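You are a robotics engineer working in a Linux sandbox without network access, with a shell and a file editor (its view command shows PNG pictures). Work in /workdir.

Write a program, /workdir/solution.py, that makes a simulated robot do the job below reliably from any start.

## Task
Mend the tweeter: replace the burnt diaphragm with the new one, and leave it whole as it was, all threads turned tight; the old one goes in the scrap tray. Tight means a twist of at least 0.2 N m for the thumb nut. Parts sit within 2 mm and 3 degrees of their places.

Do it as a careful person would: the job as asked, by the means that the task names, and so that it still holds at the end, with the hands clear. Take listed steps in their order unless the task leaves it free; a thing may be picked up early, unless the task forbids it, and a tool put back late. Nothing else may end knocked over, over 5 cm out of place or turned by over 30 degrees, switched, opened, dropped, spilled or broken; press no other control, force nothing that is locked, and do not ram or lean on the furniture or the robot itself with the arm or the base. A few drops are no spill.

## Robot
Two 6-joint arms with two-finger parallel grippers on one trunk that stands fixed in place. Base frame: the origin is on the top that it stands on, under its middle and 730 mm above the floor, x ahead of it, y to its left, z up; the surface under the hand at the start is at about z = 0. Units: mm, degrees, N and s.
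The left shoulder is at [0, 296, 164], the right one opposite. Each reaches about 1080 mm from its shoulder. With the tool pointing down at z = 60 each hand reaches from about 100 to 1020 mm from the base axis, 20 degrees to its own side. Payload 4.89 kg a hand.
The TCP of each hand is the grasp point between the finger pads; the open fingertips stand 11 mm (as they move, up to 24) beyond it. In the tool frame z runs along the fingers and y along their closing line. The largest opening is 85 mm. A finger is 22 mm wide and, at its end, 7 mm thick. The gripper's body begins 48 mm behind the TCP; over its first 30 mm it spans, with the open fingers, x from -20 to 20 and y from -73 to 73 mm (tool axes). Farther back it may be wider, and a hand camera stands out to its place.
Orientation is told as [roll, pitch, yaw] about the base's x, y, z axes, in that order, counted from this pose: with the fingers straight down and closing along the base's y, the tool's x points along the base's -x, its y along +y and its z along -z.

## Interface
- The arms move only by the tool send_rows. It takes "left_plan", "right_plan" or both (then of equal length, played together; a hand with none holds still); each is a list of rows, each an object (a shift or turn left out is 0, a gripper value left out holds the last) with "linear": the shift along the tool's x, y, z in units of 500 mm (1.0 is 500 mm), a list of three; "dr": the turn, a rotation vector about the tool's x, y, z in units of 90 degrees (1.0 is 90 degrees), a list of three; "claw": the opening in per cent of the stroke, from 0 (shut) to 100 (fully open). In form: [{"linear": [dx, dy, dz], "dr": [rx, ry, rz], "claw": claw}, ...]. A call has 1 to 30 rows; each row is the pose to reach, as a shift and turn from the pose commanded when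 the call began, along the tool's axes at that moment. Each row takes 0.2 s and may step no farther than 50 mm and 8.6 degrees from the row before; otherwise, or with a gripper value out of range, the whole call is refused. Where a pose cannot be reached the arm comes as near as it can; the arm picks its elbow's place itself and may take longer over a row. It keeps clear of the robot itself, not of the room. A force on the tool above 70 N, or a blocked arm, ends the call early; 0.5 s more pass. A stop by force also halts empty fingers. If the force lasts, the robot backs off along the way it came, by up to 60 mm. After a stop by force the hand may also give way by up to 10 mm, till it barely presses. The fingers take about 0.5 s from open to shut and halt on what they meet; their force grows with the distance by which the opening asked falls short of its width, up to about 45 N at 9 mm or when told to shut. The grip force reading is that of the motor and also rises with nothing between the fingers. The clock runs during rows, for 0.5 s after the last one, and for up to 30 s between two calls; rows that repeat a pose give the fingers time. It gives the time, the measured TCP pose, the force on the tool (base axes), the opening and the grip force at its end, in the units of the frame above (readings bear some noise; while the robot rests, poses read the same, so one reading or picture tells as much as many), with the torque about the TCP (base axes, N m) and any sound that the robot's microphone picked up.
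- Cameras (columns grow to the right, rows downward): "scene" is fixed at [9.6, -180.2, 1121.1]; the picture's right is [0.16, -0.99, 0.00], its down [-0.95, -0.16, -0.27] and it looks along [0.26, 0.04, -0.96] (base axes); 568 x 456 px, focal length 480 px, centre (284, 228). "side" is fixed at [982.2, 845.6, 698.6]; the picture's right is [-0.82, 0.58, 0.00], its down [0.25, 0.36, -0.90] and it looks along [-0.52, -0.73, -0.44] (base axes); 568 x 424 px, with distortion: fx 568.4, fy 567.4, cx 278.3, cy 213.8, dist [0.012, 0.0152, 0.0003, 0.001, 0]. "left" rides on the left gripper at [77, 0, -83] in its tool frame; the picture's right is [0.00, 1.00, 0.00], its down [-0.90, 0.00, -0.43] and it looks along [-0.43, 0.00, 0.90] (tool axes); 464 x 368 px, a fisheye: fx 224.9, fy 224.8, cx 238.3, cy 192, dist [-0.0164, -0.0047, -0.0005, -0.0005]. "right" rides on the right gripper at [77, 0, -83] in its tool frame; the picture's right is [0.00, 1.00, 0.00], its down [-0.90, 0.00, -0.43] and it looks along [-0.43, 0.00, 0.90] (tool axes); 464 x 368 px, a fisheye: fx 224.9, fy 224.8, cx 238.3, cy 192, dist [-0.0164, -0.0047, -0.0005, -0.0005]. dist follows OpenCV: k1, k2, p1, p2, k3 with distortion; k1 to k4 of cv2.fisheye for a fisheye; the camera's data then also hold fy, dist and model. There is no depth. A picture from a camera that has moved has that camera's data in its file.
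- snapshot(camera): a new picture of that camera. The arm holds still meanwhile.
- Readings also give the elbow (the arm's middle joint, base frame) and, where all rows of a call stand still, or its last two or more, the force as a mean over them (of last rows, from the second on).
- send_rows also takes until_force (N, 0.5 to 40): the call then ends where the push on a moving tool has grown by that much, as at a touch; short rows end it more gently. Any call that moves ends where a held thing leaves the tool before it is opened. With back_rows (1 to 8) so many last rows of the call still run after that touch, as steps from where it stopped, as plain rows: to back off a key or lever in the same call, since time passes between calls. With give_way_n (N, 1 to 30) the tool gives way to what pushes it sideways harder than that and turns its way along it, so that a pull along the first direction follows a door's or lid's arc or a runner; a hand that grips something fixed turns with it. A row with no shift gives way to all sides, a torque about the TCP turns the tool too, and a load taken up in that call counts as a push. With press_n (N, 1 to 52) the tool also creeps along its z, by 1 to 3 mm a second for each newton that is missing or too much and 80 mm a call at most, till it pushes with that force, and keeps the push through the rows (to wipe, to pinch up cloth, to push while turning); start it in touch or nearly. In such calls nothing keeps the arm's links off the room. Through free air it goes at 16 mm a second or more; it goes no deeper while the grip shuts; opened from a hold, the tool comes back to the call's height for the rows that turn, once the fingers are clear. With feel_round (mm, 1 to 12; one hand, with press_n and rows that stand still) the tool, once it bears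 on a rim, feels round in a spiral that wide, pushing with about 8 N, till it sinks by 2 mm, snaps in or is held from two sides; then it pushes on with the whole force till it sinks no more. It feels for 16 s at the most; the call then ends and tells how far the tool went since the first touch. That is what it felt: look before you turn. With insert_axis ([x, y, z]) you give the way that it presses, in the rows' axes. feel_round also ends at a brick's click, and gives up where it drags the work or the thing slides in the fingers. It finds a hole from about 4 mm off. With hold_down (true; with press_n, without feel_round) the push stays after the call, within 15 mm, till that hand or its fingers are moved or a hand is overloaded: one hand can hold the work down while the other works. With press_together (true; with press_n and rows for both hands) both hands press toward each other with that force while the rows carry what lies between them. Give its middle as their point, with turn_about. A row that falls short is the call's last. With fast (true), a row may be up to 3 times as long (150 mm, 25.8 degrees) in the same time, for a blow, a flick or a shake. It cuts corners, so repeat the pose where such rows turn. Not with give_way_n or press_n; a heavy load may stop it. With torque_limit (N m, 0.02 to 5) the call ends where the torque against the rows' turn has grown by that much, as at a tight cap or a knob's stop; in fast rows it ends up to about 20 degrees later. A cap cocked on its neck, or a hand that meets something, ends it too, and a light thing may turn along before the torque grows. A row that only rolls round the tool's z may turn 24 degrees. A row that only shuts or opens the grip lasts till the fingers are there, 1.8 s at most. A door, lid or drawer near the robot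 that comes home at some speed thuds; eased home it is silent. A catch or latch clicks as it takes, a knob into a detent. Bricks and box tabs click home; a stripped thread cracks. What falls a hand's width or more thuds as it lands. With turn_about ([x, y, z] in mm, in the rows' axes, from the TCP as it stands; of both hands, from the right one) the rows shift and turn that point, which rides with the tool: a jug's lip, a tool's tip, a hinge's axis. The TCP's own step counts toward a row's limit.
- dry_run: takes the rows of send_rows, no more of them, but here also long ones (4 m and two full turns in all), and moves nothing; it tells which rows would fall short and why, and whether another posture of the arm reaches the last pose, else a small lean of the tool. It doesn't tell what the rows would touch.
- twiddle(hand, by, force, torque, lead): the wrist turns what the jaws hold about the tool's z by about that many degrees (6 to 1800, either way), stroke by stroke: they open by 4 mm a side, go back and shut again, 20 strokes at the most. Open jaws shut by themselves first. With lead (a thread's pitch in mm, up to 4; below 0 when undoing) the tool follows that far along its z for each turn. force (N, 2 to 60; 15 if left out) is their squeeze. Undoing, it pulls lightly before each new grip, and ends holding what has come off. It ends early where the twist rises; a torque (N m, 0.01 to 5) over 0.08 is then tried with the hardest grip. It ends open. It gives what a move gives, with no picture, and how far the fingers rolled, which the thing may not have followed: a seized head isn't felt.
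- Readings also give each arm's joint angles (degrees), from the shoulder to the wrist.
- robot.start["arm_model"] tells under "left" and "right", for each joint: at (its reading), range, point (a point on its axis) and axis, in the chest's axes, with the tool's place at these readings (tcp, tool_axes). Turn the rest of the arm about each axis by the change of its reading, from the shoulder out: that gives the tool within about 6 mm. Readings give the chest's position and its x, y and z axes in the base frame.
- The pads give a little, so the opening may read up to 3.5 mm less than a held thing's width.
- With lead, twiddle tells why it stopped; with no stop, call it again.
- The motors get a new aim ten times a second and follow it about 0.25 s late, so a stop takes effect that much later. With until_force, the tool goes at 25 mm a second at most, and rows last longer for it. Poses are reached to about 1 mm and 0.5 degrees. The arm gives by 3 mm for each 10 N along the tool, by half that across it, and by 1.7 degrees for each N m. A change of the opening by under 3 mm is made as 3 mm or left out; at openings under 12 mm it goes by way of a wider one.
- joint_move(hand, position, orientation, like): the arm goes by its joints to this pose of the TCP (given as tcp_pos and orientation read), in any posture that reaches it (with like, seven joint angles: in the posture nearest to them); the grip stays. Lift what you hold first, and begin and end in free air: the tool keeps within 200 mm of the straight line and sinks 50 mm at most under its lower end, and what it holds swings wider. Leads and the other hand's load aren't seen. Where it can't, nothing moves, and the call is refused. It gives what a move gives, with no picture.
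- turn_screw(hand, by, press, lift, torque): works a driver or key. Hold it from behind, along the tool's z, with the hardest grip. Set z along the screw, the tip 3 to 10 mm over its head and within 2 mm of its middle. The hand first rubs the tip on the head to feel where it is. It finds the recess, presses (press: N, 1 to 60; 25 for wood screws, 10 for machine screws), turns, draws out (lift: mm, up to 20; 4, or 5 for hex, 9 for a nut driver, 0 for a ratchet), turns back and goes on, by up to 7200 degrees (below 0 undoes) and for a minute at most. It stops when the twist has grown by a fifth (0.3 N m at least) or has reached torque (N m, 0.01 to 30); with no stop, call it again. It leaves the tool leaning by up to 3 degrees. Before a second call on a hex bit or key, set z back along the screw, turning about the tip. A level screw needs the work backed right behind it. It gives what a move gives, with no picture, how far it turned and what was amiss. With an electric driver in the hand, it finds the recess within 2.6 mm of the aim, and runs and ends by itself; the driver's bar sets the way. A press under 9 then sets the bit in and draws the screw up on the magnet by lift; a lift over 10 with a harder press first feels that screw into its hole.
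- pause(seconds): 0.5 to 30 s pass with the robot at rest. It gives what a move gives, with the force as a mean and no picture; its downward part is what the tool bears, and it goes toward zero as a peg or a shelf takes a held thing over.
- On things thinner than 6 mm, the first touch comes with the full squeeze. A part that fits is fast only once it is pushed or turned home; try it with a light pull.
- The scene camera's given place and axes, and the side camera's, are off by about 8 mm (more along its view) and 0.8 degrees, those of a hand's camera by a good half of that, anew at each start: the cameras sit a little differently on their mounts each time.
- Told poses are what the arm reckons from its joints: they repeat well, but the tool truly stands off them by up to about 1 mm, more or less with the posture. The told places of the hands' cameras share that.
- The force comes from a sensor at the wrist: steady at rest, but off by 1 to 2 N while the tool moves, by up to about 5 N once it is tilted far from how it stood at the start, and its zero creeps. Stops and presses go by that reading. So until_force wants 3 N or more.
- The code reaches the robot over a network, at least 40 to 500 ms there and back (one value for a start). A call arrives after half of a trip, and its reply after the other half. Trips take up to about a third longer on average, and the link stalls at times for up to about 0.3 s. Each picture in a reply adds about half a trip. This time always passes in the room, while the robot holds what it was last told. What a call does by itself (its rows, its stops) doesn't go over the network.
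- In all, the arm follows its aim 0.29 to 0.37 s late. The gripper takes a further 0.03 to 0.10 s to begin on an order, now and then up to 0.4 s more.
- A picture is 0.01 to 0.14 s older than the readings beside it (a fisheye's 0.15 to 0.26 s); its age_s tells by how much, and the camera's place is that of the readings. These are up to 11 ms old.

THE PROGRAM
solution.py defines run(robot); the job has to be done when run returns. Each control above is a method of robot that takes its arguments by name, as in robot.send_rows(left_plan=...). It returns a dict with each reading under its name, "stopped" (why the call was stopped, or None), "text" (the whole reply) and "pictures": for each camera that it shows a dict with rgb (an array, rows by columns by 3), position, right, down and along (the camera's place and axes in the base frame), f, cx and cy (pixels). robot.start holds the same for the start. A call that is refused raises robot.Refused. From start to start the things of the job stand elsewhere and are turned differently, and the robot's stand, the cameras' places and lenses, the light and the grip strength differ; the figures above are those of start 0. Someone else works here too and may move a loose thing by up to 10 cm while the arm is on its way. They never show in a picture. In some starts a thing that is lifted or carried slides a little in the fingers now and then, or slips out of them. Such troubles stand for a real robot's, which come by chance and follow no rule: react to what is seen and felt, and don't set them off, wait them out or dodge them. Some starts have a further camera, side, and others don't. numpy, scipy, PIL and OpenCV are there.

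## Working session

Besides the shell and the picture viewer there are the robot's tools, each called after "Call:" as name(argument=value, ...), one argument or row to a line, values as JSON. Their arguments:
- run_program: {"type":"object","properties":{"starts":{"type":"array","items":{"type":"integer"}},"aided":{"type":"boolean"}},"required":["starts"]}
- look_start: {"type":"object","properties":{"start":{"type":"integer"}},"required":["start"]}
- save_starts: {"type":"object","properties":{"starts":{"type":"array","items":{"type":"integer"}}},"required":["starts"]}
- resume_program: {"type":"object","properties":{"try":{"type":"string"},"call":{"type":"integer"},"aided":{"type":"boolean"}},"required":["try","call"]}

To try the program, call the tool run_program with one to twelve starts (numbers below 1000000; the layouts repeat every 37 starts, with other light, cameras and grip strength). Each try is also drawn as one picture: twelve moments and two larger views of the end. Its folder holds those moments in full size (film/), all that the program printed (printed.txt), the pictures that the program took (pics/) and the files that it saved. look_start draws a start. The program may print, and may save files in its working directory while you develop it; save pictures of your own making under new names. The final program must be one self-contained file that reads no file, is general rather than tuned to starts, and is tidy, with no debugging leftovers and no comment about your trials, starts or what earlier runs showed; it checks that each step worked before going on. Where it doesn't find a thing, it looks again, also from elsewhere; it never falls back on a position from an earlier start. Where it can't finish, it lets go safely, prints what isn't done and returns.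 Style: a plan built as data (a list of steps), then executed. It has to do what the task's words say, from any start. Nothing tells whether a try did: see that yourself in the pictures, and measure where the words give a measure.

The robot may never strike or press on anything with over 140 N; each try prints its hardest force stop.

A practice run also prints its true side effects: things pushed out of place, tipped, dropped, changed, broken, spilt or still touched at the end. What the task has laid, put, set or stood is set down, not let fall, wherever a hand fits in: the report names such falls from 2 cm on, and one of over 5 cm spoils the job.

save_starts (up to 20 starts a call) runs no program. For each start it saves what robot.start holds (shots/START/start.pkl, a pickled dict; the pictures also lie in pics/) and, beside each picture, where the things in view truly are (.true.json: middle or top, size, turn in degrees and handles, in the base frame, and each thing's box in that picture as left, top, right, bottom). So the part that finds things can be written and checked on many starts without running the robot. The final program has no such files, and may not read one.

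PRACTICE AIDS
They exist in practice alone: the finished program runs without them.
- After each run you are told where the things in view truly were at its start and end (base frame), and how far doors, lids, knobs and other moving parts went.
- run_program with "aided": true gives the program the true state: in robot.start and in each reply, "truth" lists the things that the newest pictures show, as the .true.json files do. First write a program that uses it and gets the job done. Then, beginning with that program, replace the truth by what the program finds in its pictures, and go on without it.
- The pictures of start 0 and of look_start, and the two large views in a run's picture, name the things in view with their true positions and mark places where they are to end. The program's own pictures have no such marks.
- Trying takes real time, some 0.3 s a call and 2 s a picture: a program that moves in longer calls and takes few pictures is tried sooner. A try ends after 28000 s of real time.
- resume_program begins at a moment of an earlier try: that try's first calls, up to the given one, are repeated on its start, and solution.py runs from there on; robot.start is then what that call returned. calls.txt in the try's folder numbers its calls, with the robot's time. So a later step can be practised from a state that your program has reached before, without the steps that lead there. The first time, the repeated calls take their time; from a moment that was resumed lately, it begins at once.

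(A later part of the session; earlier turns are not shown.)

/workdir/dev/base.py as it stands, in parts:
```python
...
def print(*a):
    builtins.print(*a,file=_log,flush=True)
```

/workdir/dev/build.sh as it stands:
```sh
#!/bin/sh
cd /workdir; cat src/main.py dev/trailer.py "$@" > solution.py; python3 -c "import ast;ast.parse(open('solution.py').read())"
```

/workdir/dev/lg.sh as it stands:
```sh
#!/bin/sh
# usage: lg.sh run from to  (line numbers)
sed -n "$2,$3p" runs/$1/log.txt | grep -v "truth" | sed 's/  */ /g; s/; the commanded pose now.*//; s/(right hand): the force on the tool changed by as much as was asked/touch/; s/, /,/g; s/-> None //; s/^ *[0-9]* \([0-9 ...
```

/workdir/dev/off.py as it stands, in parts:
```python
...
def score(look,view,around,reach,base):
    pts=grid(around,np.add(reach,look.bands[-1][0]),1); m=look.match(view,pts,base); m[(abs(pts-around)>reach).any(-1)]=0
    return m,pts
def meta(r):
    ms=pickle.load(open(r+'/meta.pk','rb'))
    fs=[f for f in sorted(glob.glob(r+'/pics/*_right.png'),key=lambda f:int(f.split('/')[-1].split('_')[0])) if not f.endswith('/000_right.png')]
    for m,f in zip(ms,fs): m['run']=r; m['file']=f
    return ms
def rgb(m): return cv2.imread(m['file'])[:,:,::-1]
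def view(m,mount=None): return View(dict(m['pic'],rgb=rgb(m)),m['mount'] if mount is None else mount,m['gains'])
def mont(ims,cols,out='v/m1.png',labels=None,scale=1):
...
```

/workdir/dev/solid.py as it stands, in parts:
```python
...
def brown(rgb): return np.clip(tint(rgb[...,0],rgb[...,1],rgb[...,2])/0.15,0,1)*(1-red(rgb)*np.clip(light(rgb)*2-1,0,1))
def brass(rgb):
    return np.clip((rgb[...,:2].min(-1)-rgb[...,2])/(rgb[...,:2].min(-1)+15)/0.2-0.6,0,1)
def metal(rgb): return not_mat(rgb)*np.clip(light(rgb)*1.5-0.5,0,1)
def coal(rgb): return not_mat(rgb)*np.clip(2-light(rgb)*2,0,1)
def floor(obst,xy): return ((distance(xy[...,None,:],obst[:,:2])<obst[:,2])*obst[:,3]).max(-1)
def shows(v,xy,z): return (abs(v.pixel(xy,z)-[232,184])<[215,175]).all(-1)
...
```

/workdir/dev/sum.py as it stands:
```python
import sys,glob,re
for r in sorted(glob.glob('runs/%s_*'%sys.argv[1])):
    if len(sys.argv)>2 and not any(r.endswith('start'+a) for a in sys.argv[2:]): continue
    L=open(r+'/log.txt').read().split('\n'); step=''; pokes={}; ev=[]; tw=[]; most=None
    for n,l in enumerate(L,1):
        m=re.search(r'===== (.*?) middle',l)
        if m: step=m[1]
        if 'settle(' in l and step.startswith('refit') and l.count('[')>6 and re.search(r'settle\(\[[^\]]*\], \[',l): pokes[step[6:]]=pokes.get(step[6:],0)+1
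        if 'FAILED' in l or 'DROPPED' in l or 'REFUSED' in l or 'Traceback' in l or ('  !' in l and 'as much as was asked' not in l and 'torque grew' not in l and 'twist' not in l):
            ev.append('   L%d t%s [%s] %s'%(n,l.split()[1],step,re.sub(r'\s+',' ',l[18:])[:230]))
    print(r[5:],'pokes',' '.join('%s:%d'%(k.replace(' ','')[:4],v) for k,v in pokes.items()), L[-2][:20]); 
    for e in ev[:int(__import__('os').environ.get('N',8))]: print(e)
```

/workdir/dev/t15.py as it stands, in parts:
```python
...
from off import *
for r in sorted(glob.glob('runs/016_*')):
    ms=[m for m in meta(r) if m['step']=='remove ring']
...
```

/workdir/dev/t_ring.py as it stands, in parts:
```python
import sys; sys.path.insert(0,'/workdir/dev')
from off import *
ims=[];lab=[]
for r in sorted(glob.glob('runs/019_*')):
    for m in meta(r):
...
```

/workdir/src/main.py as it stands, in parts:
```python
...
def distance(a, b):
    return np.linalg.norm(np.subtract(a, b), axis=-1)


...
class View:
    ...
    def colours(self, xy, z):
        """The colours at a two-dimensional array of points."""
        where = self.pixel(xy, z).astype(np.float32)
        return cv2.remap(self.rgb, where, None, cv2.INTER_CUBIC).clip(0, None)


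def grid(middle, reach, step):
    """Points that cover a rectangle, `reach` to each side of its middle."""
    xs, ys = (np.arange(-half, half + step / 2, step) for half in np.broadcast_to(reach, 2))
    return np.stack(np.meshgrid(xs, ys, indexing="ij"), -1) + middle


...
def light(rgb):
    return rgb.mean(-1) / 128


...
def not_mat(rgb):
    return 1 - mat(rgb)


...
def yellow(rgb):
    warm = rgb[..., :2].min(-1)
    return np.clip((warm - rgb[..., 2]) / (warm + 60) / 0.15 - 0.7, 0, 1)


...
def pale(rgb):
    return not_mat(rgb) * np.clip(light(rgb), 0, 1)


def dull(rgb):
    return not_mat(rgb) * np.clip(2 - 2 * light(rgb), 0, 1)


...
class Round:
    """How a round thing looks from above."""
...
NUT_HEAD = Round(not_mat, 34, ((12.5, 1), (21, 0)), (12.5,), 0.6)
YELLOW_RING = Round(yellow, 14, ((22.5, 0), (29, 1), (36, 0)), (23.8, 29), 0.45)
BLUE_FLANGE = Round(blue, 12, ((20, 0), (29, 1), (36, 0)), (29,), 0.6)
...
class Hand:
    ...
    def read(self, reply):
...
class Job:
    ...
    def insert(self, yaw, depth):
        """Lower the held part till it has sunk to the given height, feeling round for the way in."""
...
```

View /workdir/v/m1.png

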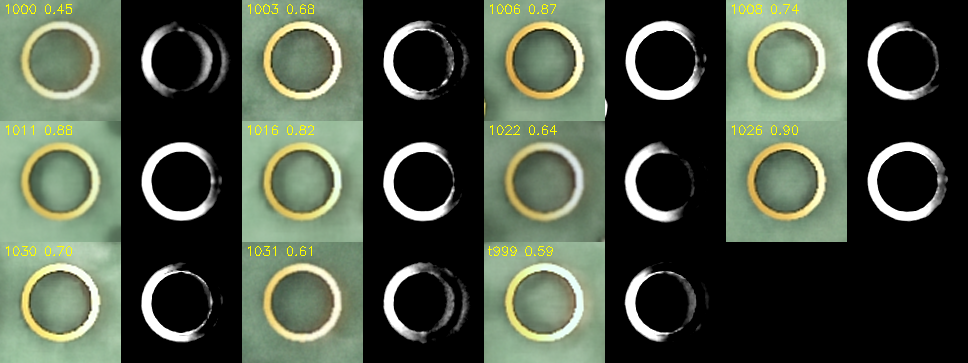

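```bash
cd /workdir; cat > dev/t_ring2.py <<'E'
import sys; sys.path.insert(0,'/workdir/dev')
from off import *
def c1(rgb): return yellow(rgb)+light(rgb)
def c2(rgb): return yellow(rgb)/2+light(rgb)
def c3(rgb): return rgb[...,0]/128
def c4(rgb): return (2*rgb[...,0]-rgb[...,2])/128
def c5(rgb): return (1.5*rgb[...,0]-rgb[...,2]*0.5)/128
cues=[yellow,c1,c2,c3,c4,c5]
res={}
ims=[]
for r in sorted(glob.glob('runs/019_*')+glob.glob('runs/016_*')):
    try: ms=meta(r)
    except Exception as e: continue
    for m in ms:
        for f in m.get('finds',[]):
            if f[0]=='yellow' and f[3] is not None:
                v=view(m); key=(f[1]>0,m['now'][2]>160,'refit' in m['step'])
                row=[]
                for c in cues:
                    s,pts=score(replace(YELLOW_RING,cue=c),v,f[3],15,f[1]); d=distance(pts,f[3])
                    row.append((s[d<1.5].max(),s[d>4].max()))
                res.setdefault(key,[]).append(row)
                if f[1]>0 and len(ims)<32: ims.append(v.colours(grid(f[3],45,0.75),f[1]+14))
for k,v in res.items():
    v=np.array(v); print('seat,high,refit',k,len(v),'min',v[:,:,0].min(0),'false max',v[:,:,1].max(0))
mont(ims,8)
E
OMP_NUM_THREADS=1 python3 dev/t_ring2.py
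```

```text
seat,high,refit (True, np.False_, False) 11 min [0.71 0.4  0.21 0.09 0.32 0.22] false max [0.57 0.36 0.29 0.26 0.38 0.33]
seat,high,refit (False, np.True_, False) 11 min [0.45 0.81 0.79 0.73 0.76 0.76] false max [0.6  0.52 0.47 0.45 0.51 0.48]
seat,high,refit (False, np.True_, True) 10 min [0.48 0.82 0.76 0.7  0.79 0.79] false max [0.6  0.52 0.48 0.45 0.52 0.49]
seat,high,refit (False, np.False_, True) 10 min [0.73 0.6  0.38 0.29 0.58 0.46] false max [0.71 0.53 0.35 0.32 0.43 0.38]
seat,high,refit (True, np.True_, True) 10 min [0.67 0.35 0.21 0.18 0.38 0.3 ] false max [0.54 0.25 0.18 0.17 0.3  0.22]
```

View /workdir/v/m1.png

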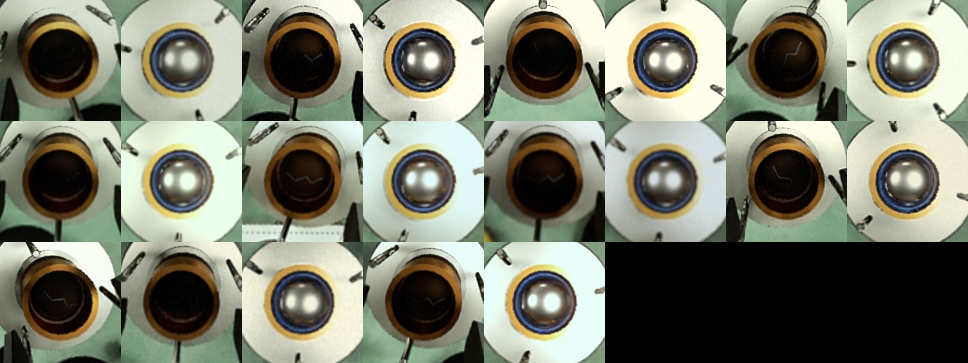

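```bash
cd /workdir; python3 - <<'E'
s=open('dev/t_ring2.py').read()
a=s.index('def c1'); b=s.index('cues=')
s=s[:a]+'''def c1(rgb): return yellow(rgb)+not_mat(rgb)
def c2(rgb): return yellow(rgb)+pale(rgb)
def c3(rgb): return yellow(rgb)/2+pale(rgb)/2+0*light(rgb)
def c4(rgb): return yellow(rgb)+0.6*pale(rgb)
def c5(rgb): return yellow(rgb)+0.5*np.clip(light(rgb),0,2)
'''+s[b:]
open('dev/t_ring2.py','w').write(s)
E
OMP_NUM_THREADS=1 python3 dev/t_ring2.py
```

```text
seat,high,refit (True, np.False_, False) 11 min [0.71 0.7  0.48 0.48 0.59 0.58] false max [0.57 0.58 0.43 0.43 0.49 0.45]
seat,high,refit (False, np.True_, False) 11 min [0.45 0.71 0.73 0.73 0.69 0.73] false max [0.6  0.64 0.63 0.63 0.62 0.53]
seat,high,refit (False, np.True_, True) 10 min [0.48 0.72 0.75 0.75 0.71 0.74] false max [0.6  0.64 0.63 0.63 0.62 0.54]
seat,high,refit (False, np.False_, True) 10 min [0.73 0.75 0.77 0.76 0.76 0.71] false max [0.71 0.72 0.67 0.66 0.68 0.63]
seat,high,refit (True, np.True_, True) 10 min [0.67 0.56 0.56 0.55 0.63 0.54] false max [0.54 0.54 0.5  0.5  0.49 0.38]
```

```bash
cd /workdir; python3 - <<'E'
s=open('src/main.py').read()
s=s.replace('''def dull(rgb):''','''def brass(rgb):
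    return yellow(rgb) + 0.6 * pale(rgb)  # glare turns it white


def dull(rgb):''')
s=s.replace("YELLOW_RING = Round(yellow, 14, ((22.5, 0), (29, 1), (36, 0)), (23.8, 29), 0.45)","BRASS_RING = Round(brass, 14, ((22.5, 0), (29, 1), (36, 0)), (23.8, 29), 0.4)").replace("YELLOW_RING","BRASS_RING")
open('src/main.py','w').write(s)
E
dev/build.sh dev/x_inject.py
```

```text
(no output)
```

Call:
run_program(
  starts=[1019,1020],
  aided=true,
)

```text
start 1019: the program ran to its end; ended at 1354 s after 819 calls; force stops 0; side effects: none; picture: runs/021_start1019/film.png
truly, at the start (base frame, mm): tweeter magnet middle [159.0, -68.0, 45.0], turned -82.0 degrees; diaphragm middle [405.0, 160.0, 15.0], turned -90.0 degrees; back cover middle [159.0, -68.0, 73.0], turned -82.0 degrees; thumb nut middle [204.0, -61.0, 96.0], turned -82.0 degrees; thumb nut middle [130.0, -32.0, 96.0], turned -82.0 degrees; thumb nut middle [142.0, -111.0, 96.0], turned -82.0 degrees; scrap top [174.0, 147.0, 4.0], turned 99.0 degrees; tweeter leaflet middle [582.0, 37.0, 133.0], turned -90.0 degrees; white spares tray middle [405.0, 160.0, 8.0], turned -90.0 degrees; duster middle [411.0, -269.0, 17.0], its own corners [[500.0, -216.0, 1.0], [453.0, -267.0, 1.0], [425.0, -354.0, 2.0], [423.0, -280.0, 47.0]], 30% lying open
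truly, at the end (base frame, mm): tweeter magnet middle [159.0, -67.0, 45.0], turned -82.0 degrees; diaphragm middle [159.0, -67.0, 59.0], turned -70.0 degrees; back cover middle [159.0, -66.0, 73.0], turned -83.0 degrees; thumb nut middle [204.0, -61.0, 96.0], turned 170.0 degrees; thumb nut middle [131.0, -31.0, 96.0], turned 176.0 degrees; thumb nut middle [141.0, -110.0, 96.0], turned 163.0 degrees; burnt diaphragm middle [174.0, 148.0, 15.0], turned -90.0 degrees; scrap top [174.0, 147.0, 4.0], turned 99.0 degrees; string wax stick middle [-35.0, 110.0, 28.0], turned 163.0 degrees; scrap tray middle [174.0, 147.0, 12.0], turned 99.0 degrees; duster middle [411.0, -269.0, 17.0], its own corners [[500.0, -216.0, 1.0], [453.0, -267.0, 1.0], [425.0, -354.0, 2.0], [423.0, -280.0, 47.0]], 30% lying open

start 1020: the program ran to its end; ended at 1499 s after 1004 calls; force stops 0; side effects: none; picture: runs/021_start1020/film.png
truly, at the start (base frame, mm): tweeter magnet middle [296.0, -82.0, 45.0], turned -114.0 degrees; diaphragm middle [415.0, 194.0, 15.0], turned -90.0 degrees; back cover middle [296.0, -82.0, 73.0], turned -114.0 degrees; thumb nut middle [338.0, -101.0, 96.0], turned -114.0 degrees; thumb nut middle [291.0, -36.0, 96.0], turned -114.0 degrees; thumb nut middle [259.0, -108.0, 96.0], turned -114.0 degrees; scrap top [248.0, 187.0, 4.0], turned -80.0 degrees; tweeter leaflet middle [594.0, 30.0, 133.0], turned -90.0 degrees; duster middle [411.0, -269.0, 17.0], its own corners [[500.0, -216.0, 1.0], [453.0, -267.0, 1.0], [425.0, -354.0, 2.0], [423.0, -280.0, 47.0]], 30% lying open; white spares tray middle [415.0, 194.0, 8.0], turned -90.0 degrees; red band t-shirt middle [268.0, -488.0, 27.0], its own corners (two of the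 hem, then the upper outer ends) [[188.0, -450.0, 2.0], [296.0, -590.0, 2.0], [317.0, -529.0, 25.0], [260.0, -394.0, 1.0]], the middle of its top edge [347.0, -509.0, 2.0], 21% lying open
truly, at the end (base frame, mm): tweeter magnet middle [295.0, -83.0, 45.0], turned -116.0 degrees; diaphragm middle [294.0, -83.0, 59.0], turned -116.0 degrees; back cover middle [294.0, -83.0, 73.0], turned -115.0 degrees; thumb nut middle [336.0, -103.0, 96.0], turned -74.0 degrees; thumb nut middle [291.0, -37.0, 96.0], turned 43.0 degrees; thumb nut middle [257.0, -109.0, 96.0], turned 56.0 degrees; burnt diaphragm middle [248.0, 187.0, 15.0], turned -90.0 degrees; scrap top [248.0, 187.0, 4.0], turned -80.0 degrees; duster middle [411.0, -269.0, 17.0], its own corners [[500.0, -216.0, 1.0], [453.0, -267.0, 1.0], [425.0, -354.0, 2.0], [424.0, -280.0, 47.0]], 30% lying open; tweeter leaflet middle [594.0, 30.0, 133.0], turned -90.0 degrees; scrap tray middle [248.0, 187.0, 12.0], turned -80.0 degrees; white spares tray middle [415.0, 194.0, 8.0], turned -90.0 degrees
```

```bash
cd /workdir; python3 dev/sum.py 021; python3 dev/pk.py 021; for r in 1019 1020; do grep -n "=====\|PLANNED" runs/021_start$r/log.txt | cut -c1-110 | awk '{print}' | sed 's/  */ /g' | cut -c1-70; done
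```

```text
021_start1019 pokes newd:2 ring:1 cove:1 nut1:5 nut2:1 nut3:1  819 1354.3  2725  E
   L351 t546.1 [refit new diaphragm]  DROPPED new diaphragm at [330.6 90.9 122.9 0. -0.2 2.2]
   L355 t547.3 [refit new diaphragm]  FAILED the hand didn't get to its place (the held thing left the tool)
   L489 t720.0 [refit cover]  ! heard: thud
   L492 t722.4 [refit cover]  DROPPED cover at [230.6 -54.5 153.7 -0.2 0.2 4.4]
   L496 t723.6 [refit cover]  FAILED the hand didn't get to its place (the held thing left the tool)
021_start1020 pokes newd:1 ring:1 cove:1 nut1:2 nut2:2 nut3:2 1004 1498.5  3017  E
   L100 t136.0 [remove nut 1]  DROPPED nut 1 at [291.7 -35.9 152.6 -0.1 0.1 175.1]
   L104 t138.4 [remove nut 1]  FAILED the hand didn't get to its place (the held thing left the tool)
   L406 t570.5 [refit ring]  FAILED the ring has moved
   L416 t577.4 [refit ring]  FAILED the ring isn't where it should be
   L624 t856.6 [refit nut 2]  ! heard: thud | stopped in row 8 (right hand): the held thing left the tool; the commanded pose is now the measured one
   L627 t856.6 [refit nut 2]  FAILED the hand didn't get to its place (stopped in row 8 (right hand): the held thing left the tool; the commanded pose is now the measured one)
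   L922 t1218.5 [refit nut 3]  ! heard: thud
   L925 t1220.6 [refit nut 3]  DROPPED nut 3 at [ 330. -142.6 165.3 0.2 -0.2 0.1]
021_start1019 newd 0  | newd 2 [-0.5 -0.1] | ring 1 [0.4 0.3] | cove 0  | cove 1 [-0.1  0.5] | nut1 5 [ 0.1 -0.5] | nut2 1 [-0.3  0.1] | nut3 1 [-0.4 -0.9]
021_start1020 newd 1 [-0.1  0.2] | ring 1 [-0.3 -0. ] | cove 1 [-0.1 -0.4] | nut1 2 [0.  0.9] | nut2 2 [-0.5 -0.3] | nut3 2 [ 1.4 -0.4]
1: 0 0.0 0 ===== swing_left_arm_aside middle None studs None lead [0. 
2: 3 9.8 12 ===== survey middle None studs None lead [0. 0.]
14: 12 22.1 32 ===== calibrate middle None studs None lead [0. 0.]
43: 43 52.9 80 ===== locate new diaphragm middle [159. -67.89] studs 7
46: 45 56.0 85 ===== remove nut 1 middle [159. -67.89] studs 7.8793722
96: 88 142.4 287 PLANNED [np.str_('refit new diaphragm'), np.str_('ref
105: 99 164.9 327 ===== remove nut 2 middle [159.08 -67.88] studs 7.74
187: 177 303.7 641 ===== remove nut 3 middle [159.03 -67.9 ] studs 7.7
245: 230 410.1 869 ===== remove cover middle [158.84 -68.23] studs 7.7
273: 254 445.1 926 ===== remove ring middle [158.84 -67.91] studs 7.74
301: 278 480.8 989 ===== scrap burnt diaphragm middle [159.28 -67.68] 
330: 304 519.6 1049 ===== refit new diaphragm middle [159.37 -67.57] s
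356: 323 547.3 1088 ===== tidy_up middle [159.38 -67.92] studs 7.80588
400: 364 610.1 1187 ===== refit new diaphragm middle [159.38 -67.92] s
436: 393 657.9 1258 ===== refit ring middle [159.26 -67.82] studs 7.81
469: 419 697.8 1323 ===== refit cover middle [159.05 -67.85] studs 7.7
497: 438 723.6 1359 ===== tidy_up middle [158.97 -67.95] studs 7.81626
536: 481 785.5 1461 ===== refit cover middle [158.97 -67.95] studs 7.8
570: 505 826.2 1533 ===== refit nut 1 middle [159.27 -67.56] studs 7.9
659: 594 979.8 1876 ===== refit nut 2 middle [159.1 -67.43] studs 7.90
765: 695 1146.0 2266 ===== refit nut 3 middle [159.75 -67.21] studs 7.
835: 758 1269.3 2566 ===== check_tight nut 1 middle [159.33 -66.77] st
855: 778 1299.0 2622 ===== check_tight nut 2 middle [159.44 -66.63] st
872: 794 1321.2 2656 ===== check_tight nut 3 middle [159.62 -66.19] st
895: 817 1351.0 2720 ===== withdraw middle [159.59 -66.45] studs 7.657
1: 0 0.0 0 ===== swing_left_arm_aside middle None studs None lead [0. 
2: 2 8.3 10 ===== survey middle None studs None lead [0. 0.]
14: 10 18.0 27 ===== calibrate middle None studs None lead [0. 0.]
43: 41 44.8 69 ===== locate new diaphragm middle [296.28 -81.84] studs
46: 43 47.5 74 ===== remove nut 1 middle [296.28 -81.84] studs 95.6593
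96: 86 132.1 271 PLANNED [np.str_('remove nut 1'), np.str_('refit nut 
105: 91 138.4 280 ===== tidy_up middle [296.34 -81.86] studs 95.365485
156: 131 202.4 393 ===== remove nut 1 middle [296.34 -81.86] studs 95.
157: 131 202.4 393 ===== remove nut 2 middle [296.34 -81.86] studs 95.
215: 185 310.8 645 ===== remove nut 3 middle [295.86 -82.07] studs 95.
273: 238 415.9 887 ===== remove cover middle [296.09 -82.16] studs 95.
301: 262 448.8 939 ===== remove ring middle [295.92 -82.51] studs 95.3
329: 286 481.1 993 ===== scrap burnt diaphragm middle [295.88 -82.34] 
358: 312 517.0 1052 ===== refit new diaphragm middle [296.2 -82.42] st
391: 341 561.6 1124 ===== refit ring middle [296.31 -82.27] studs 95.4
407: 352 573.3 1141 ===== refit ring middle [296.08 -82.27] studs 95.4
417: 357 577.4 1147 ===== tidy_up middle [295.88 -82.22] studs 95.5665
456: 399 628.9 1228 ===== refit ring middle [295.88 -82.22] studs 95.5
489: 425 668.4 1295 ===== refit cover middle [296.26 -82.25] studs 95.
523: 451 706.2 1355 ===== refit nut 1 middle [295.24 -83.06] studs 95.
605: 529 830.1 1638 ===== refit nut 2 middle [295.5 -82.82] studs 95.5
628: 548 856.6 1675 ===== tidy_up middle [294.67 -82.78] studs 95.5864
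827: 715 1060.7 2041 ===== refit nut 2 middle [294.67 -82.78] studs 95
903: 794 1191.7 2346 ===== refit nut 3 middle [294.88 -82.46] studs 95
930: 815 1222.1 2393 ===== tidy_up middle [293.43 -82.88] studs 95.586
981: 856 1285.3 2502 ===== refit nut 3 middle [293.43 -82.88] studs 95
1063: 940 1423.6 2856 ===== check_tight nut 1 middle [293.93 -83.05] s
1091: 967 1455.3 2930 ===== check_tight nut 2 middle [294.06 -83.73] s
1112: 985 1475.2 2973 ===== check_tight nut 3 middle [294.16 -83.62] s
1131:1002 1495.5 3013 ===== withdraw middle [294.03 -83.41] studs 94.3
```

```bash
cd /workdir; dev/lg.sh 021_start1019 350 400; grep -n truth runs/021_start1019/log.txt | sed -n 1,200p | awk -F: '$1>355 && $1<402' | cut -c1-260 | sed -n '1p;$p'; echo; dev/lg.sh 021_start1019 497 536
```

```text
546 rest() A[-0. -0.2 -0.2 0.2] P[330.6,90.9,122.9] O[0.0,-0.2,2.2] F[1.05,0.5,0.69] T[-0.1,0.18,0.0] w64.4 gf0
546 DROPPED new diaphragm at [330.6 90.9 122.9 0. -0.2 2.2]
547 grip(48.00) A[-0. -0.2 -0.2 0.2] P[330.6,90.9,122.9] O[0.0,-0.2,2.2] F[1.07,0.53,0.7] T[-0.06,0.16,-0.01] w48.5 gf0
547 TROUBLE in carry the hand didn't get to its place (the held thing left the tool) A[-0. -0.2 -0.2 0.2] P[330.6,90.9,122.9] O[0.0,-0.2,2.2] F[1.07,0.53,0.7] T[-0.06,0.1
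547 TROUBLE in insert the hand didn't get to its place (the held thing left the tool) A[-0. -0.2 -0.2 0.2] P[330.6,90.9,122.9] O[0.0,-0.2,2.2] F[1.07,0.53,0.7] T[-0.06,0.
547 FAILED the hand didn't get to its place (the held thing left the tool)
547 ===== tidy_up middle [159.38 -67.92] studs 7.805884901434183 lead [0. 0.]
549 retrieve(new diaphragm)
549 search(new diaphragm)
558 fit blue (0,90) 4 guess [360.6 90.9 18. ] -> 0.73 [367.55 106.17 27.25] tilt 3 toward 113
558 fit blue (90,180) 4 guess [360.6 90.9 18. ] -> 0.67 [367.9 106.01 16.88] tilt 175 toward -5
558 fit blue (0,90) 4 guess [348.6 99.9 74. ] -> 0.72 [367.83 106.9 27.21] tilt 8 toward 47
558 fit blue (90,180) 4 guess [348.6 99.9 74. ] -> 0.67 [366.85 105.45 18.27] tilt 173 toward -149
558 fit blue (0,90) 4 guess [351.6 120.9 10. ] -> 0.71 [367.47 107.17 28.93] tilt 9 toward 95
558 fit blue (90,180) 4 guess [351.6 120.9 10. ] -> 0.66 [368.46 105.99 15.55] tilt 172 toward 22
558 fit blue (0,90) 4 guess [390.6 99.9 10. ] -> 0.72 [367.54 106.37 27.4 ] tilt 6 toward 51
558 fit blue (90,180) 4 guess [390.6 99.9 10. ] -> 0.66 [367.29 104.83 17.5 ] tilt 164 toward -86
558 fit blue (0,90) 4 guess [375.6 114.9 58. ] -> 0.73 [367.41 106.41 27.41] tilt 4 toward 42
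558 fit blue (90,180) 4 guess [375.6 114.9 58. ] -> 0.67 [367.03 105.48 17.92] tilt 171 toward -145
558 fit blue (0,90) 4 guess [330.6 90.9 122. ] -> 0.33 [345.43 100.05 44.64] tilt 90 toward -176
558 fit blue (90,180) 4 guess [330.6 90.9 122. ] -> 0.36 [357.88 99.83 53.83] tilt 135 toward -170
573 fit blue (0,90) 4 guess [367.55 106.17 27.25] -> 0.77 [367.4 106.43 27.11] tilt 2 toward 161
573 fit blue (90,180) 4 guess [367.55 106.17 27.25] -> 0.69 [367.17 106.48 17.29] tilt 179 toward -39
573 search(new diaphragm) -> [0.77 [367.4 106.43 27.11] [-0.03 0.01 1. ]] A[ 0.2 0.1 -0.2 0. ] P[463.6,25.1,170.2] O[0.0,0.0,0.0] F[0.6,0.4,0.7] T[-0.06,0.08,0.0] w48.5 g
573 clear_spot(new diaphragm)
573 free_spot(new diaphragm) -> [428. 40.] A[ 0.2 0.1 -0.2 0. ] P[463.6,25.1,170.2] O[0.0,0.0,0.0] F[0.6,0.4,0.7] T[-0.06,0.08,0.0] w48.5 gf0
576 first_free(new diaphragm,list2112,76) -> [367.47 106.41 40.61 0. 0. 0. ] A[-0.1 0.3 0.2 0. ] P[504.3,38.8,169.8] O[-0.1,0.0,0.0] F[0.1,-0.4,0.4] T[0.04,0.0,0.0] w48.5
578 grip(76) A[ 0. 0.2 0.2 -0.1] P[504.2,38.9,169.8] O[0.0,0.0,0.1] F[0.22,-0.37,0.57] T[0.02,0.03,0.0] w76.4 gf0
587 feel(40.61,3,5) -> False A[-0.5 -0.2 0.2 -0.1] P[368.0,106.6,40.4] O[0.0,0.0,0.1] F[0.5,0.2,1.2] T[-0.03,0.07,0.01] w76.4 gf0
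589 grip(48.00) A[-0.6 -0.2 -0.1 0. ] P[368.1,106.6,40.7] O[0.0,0.0,0.0] F[0.73,-0.09,1.39] T[0.01,0.11,0.01] w58.0 gf44
589 underside [ 0.37 0. 25.09] upward [ 0.03 0. -1. ]
589 set_down([428. 40.],0)
589 first_free(new diaphragm,gen,70) -> [429.09 40. 30.35 0. 1.64 0. ] A[-0.6 -0.2 -0.1 0. ] P[368.1,106.6,40.7] O[0.0,0.0,0.0] F[0.73,-0.09,1.39] T[0.01,0.11,0.01] w58.0
589 carry([429.09 40. ],0.00,1.64)
601 feel(33.35,5,4) -> False A[-0.1 0. -0.1 -0.1] P[429.2,40.0,33.4] O[0.2,1.7,0.1] F[0.7,-0.2,0.8] T[0.02,0.09,0.0] w58.0 gf43
604 ! stopped in row 9 touch
604 feel(10.35,1.20,3) -> True A[-0.2 -0.5 0. -0.1] P[429.3,40.5,25.4] O[0.2,1.7,0.1] F[0.8,0.2,1.1] T[-0.02,0.11,-0.01] w58.0 gf43
605 grip(70) A[-0.2 -0.5 0.1 -0.1] P[429.3,40.5,25.3] O[0.2,1.7,0.1] F[0.89,-0.02,0.79] T[0.01,0.11,-0.01] w70.5 gf0
607 release(new diaphragm,0) A[-0.1 0.3 -0.6 -0.1] P[429.2,39.7,50.9] O[0.2,1.7,0.1] F[0.9,0.1,0.0] T[-0.02,0.11,-0.01] w70.5 gf0
610 find blue 20 base 0 score 0.87 [428.31 40.73] [0.12 0.14]
610 ===== refit new diaphragm middle [159.38 -67.92] studs 7.805884901434183 lead [0. 0.]
359: 328  552.1  1094        truth magne[159,-68,45]/-82/0 diaph[367,106,27]/-77/0 ring[303,-228,7]/-90/0 cover[332,-36,25]/-90/0 nut[268,28,17]/-175/0 nut[243,-184,17]/117/0 nut[296,-152,17]/-177/0 burnt[174,148,15]/-90/0
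398: 364  610.1  1187        truth magne[159,-68,45]/-82/0 diaph[428,41,11]/-77/0 ring[303,-228,7]/-90/0 cover[332,-36,25]/-90/0 nut[268,28,17]/-175/0 nut[243,-184,17]/117/0 nut[296,-152,17]/-177/0

723 ===== tidy_up middle [158.97 -67.95] studs 7.816268749535084 lead [-0.03 0.09]
725 retrieve(cover)
725 search(cover)
734 fit dull (0,90) 4 guess [284.6 -63.5 10. ] -> 0.70 [282.08 -46.58 26.98] tilt 3 toward -60
734 fit dull (0,90) 4 guess [236.6 -57.5 98. ] -> 0.41 [263.88 -58.74 63.04] tilt 59 toward -134
734 fit dull (0,90) 4 guess [185.6 101.5 58. ] -> 0.43 [185.74 105.64 59. ] tilt 90 toward 102
734 fit dull (0,90) 4 guess [173.6 -69.5 74. ] -> 0.32 [167.28 -71.42 71.8 ] tilt 55 toward -171
734 fit dull (0,90) 4 guess [338.6 -27.5 10. ] -> 0.39 [290.83 -41.44 58.62] tilt 42 toward 3
734 fit dull (0,90) 4 guess [284.6 -12.5 90. ] -> 0.49 [276.59 -42.94 51.74] tilt 20 toward 60
746 fit dull (0,90) 4 guess [282.08 -46.58 26.98] -> 0.70 [281.9 -46.72 25.54] tilt 2 toward 50
746 search(cover) -> [0.70 [281.9 -46.72 25.54] [0.02 0.03 1. ]] A[-0.1 0.7 0.4 0.1] P[378.4,-128.2,169.6] O[-0.1,0.2,-0.1] F[0.2,-0.1,0.7] T[0.0,0.02,0.01] w35.9 gf0
746 clear_spot(cover)
746 free_spot(cover) -> [332. -36.] A[-0.1 0.7 0.4 0.1] P[378.4,-128.2,169.6] O[-0.1,0.2,-0.1] F[0.2,-0.1,0.7] T[0.0,0.02,0.01] w35.9 gf0
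748 free_spot(cover) -> [ 392. -120.] A[0.1 0.2 0.7 0.1] P[408.1,-37.1,169.3] O[-0.2,0.2,-0.1] F[0.8,-0.9,0.8] T[0.14,0.1,0.01] w35.9 gf0
750 first_free(cover,list608,64) -> [282.27 -46.29 58.03 0. 0. 0. ] A[0.6 0.5 0.4 0.1] P[467.6,-121.4,169.6] O[-0.1,0.2,-0.1] F[0.3,0.1,0.8] T[-0.03,0.04,0.0] w35.9 gf0
752 grip(64) A[0.5 0.5 0.5 0.1] P[467.7,-121.4,169.5] O[-0.1,0.2,-0.1] F[0.34,0.05,0.94] T[-0.02,0.05,0.0] w64.0 gf0
762 feel(58.03,3,5) -> False A[-0. -0.4 0.3 0.1] P[282.3,-45.9,57.7] O[-0.1,0.0,-0.1] F[0.8,-0.5,1.1] T[0.07,0.11,0.01] w64.0 gf0
763 grip(36.00) A[-0. -0.3 0.2 0.1] P[282.3,-46.0,57.8] O[-0.1,0.0,-0.1] F[0.51,-0.5,1.5] T[0.02,0.09,0.01] w46.0 gf39
763 underside [ 0.94 0. 56.75] upward [-0.02 0. -1. ]
763 set_down([ 392. -120.],0)
763 first_free(cover,gen,58) -> [ 391.68 -120. 63.22 0. -1.27 0. ] A[-0. -0.3 0.2 0.1] P[282.3,-46.0,57.8] O[-0.1,0.0,-0.1] F[0.51,-0.5,1.5] T[0.02,0.09,0.01] w46.0 gf39
763 carry([ 391.68 -120. ],0.00,-1.27)
776 feel(66.22,5,4) -> False A[ 0.2 -0.1 0.1 0. ] P[391.5,-119.9,66.1] O[0.1,-1.2,0.0] F[0.9,0.0,-0.2] T[0.0,0.12,0.01] w46.0 gf39
779 ! stopped in row 9 touch
779 feel(43.22,1.20,3) -> True A[ 0.1 -0.1 0. 0. ] P[391.6,-119.9,59.0] O[0.1,-1.2,0.0] F[0.7,-0.7,-0.7] T[0.1,0.1,0.02] w46.0 gf39
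780 grip(58) A[-0.1 -0.1 -0.1 0. ] P[391.8,-119.9,59.1] O[0.1,-1.2,0.0] F[0.52,-0.7,0.59] T[0.09,0.07,0.01] w58.0 gf0
782 release(cover,0) A[ 0.2 0. -0.1 0. ] P[391.5,-120.0,84.2] O[0.1,-1.2,0.0] F[1.0,-0.1,0.5] T[0.01,0.14,0.0] w58.0 gf0
785 find light 5.6 base 0 score 0.94 [ 392.01 -119.46] [0.16 0.34]
785 ===== refit cover middle [158.97 -67.95] studs 7.816268749535084 lead [-0.03 0.09]
```

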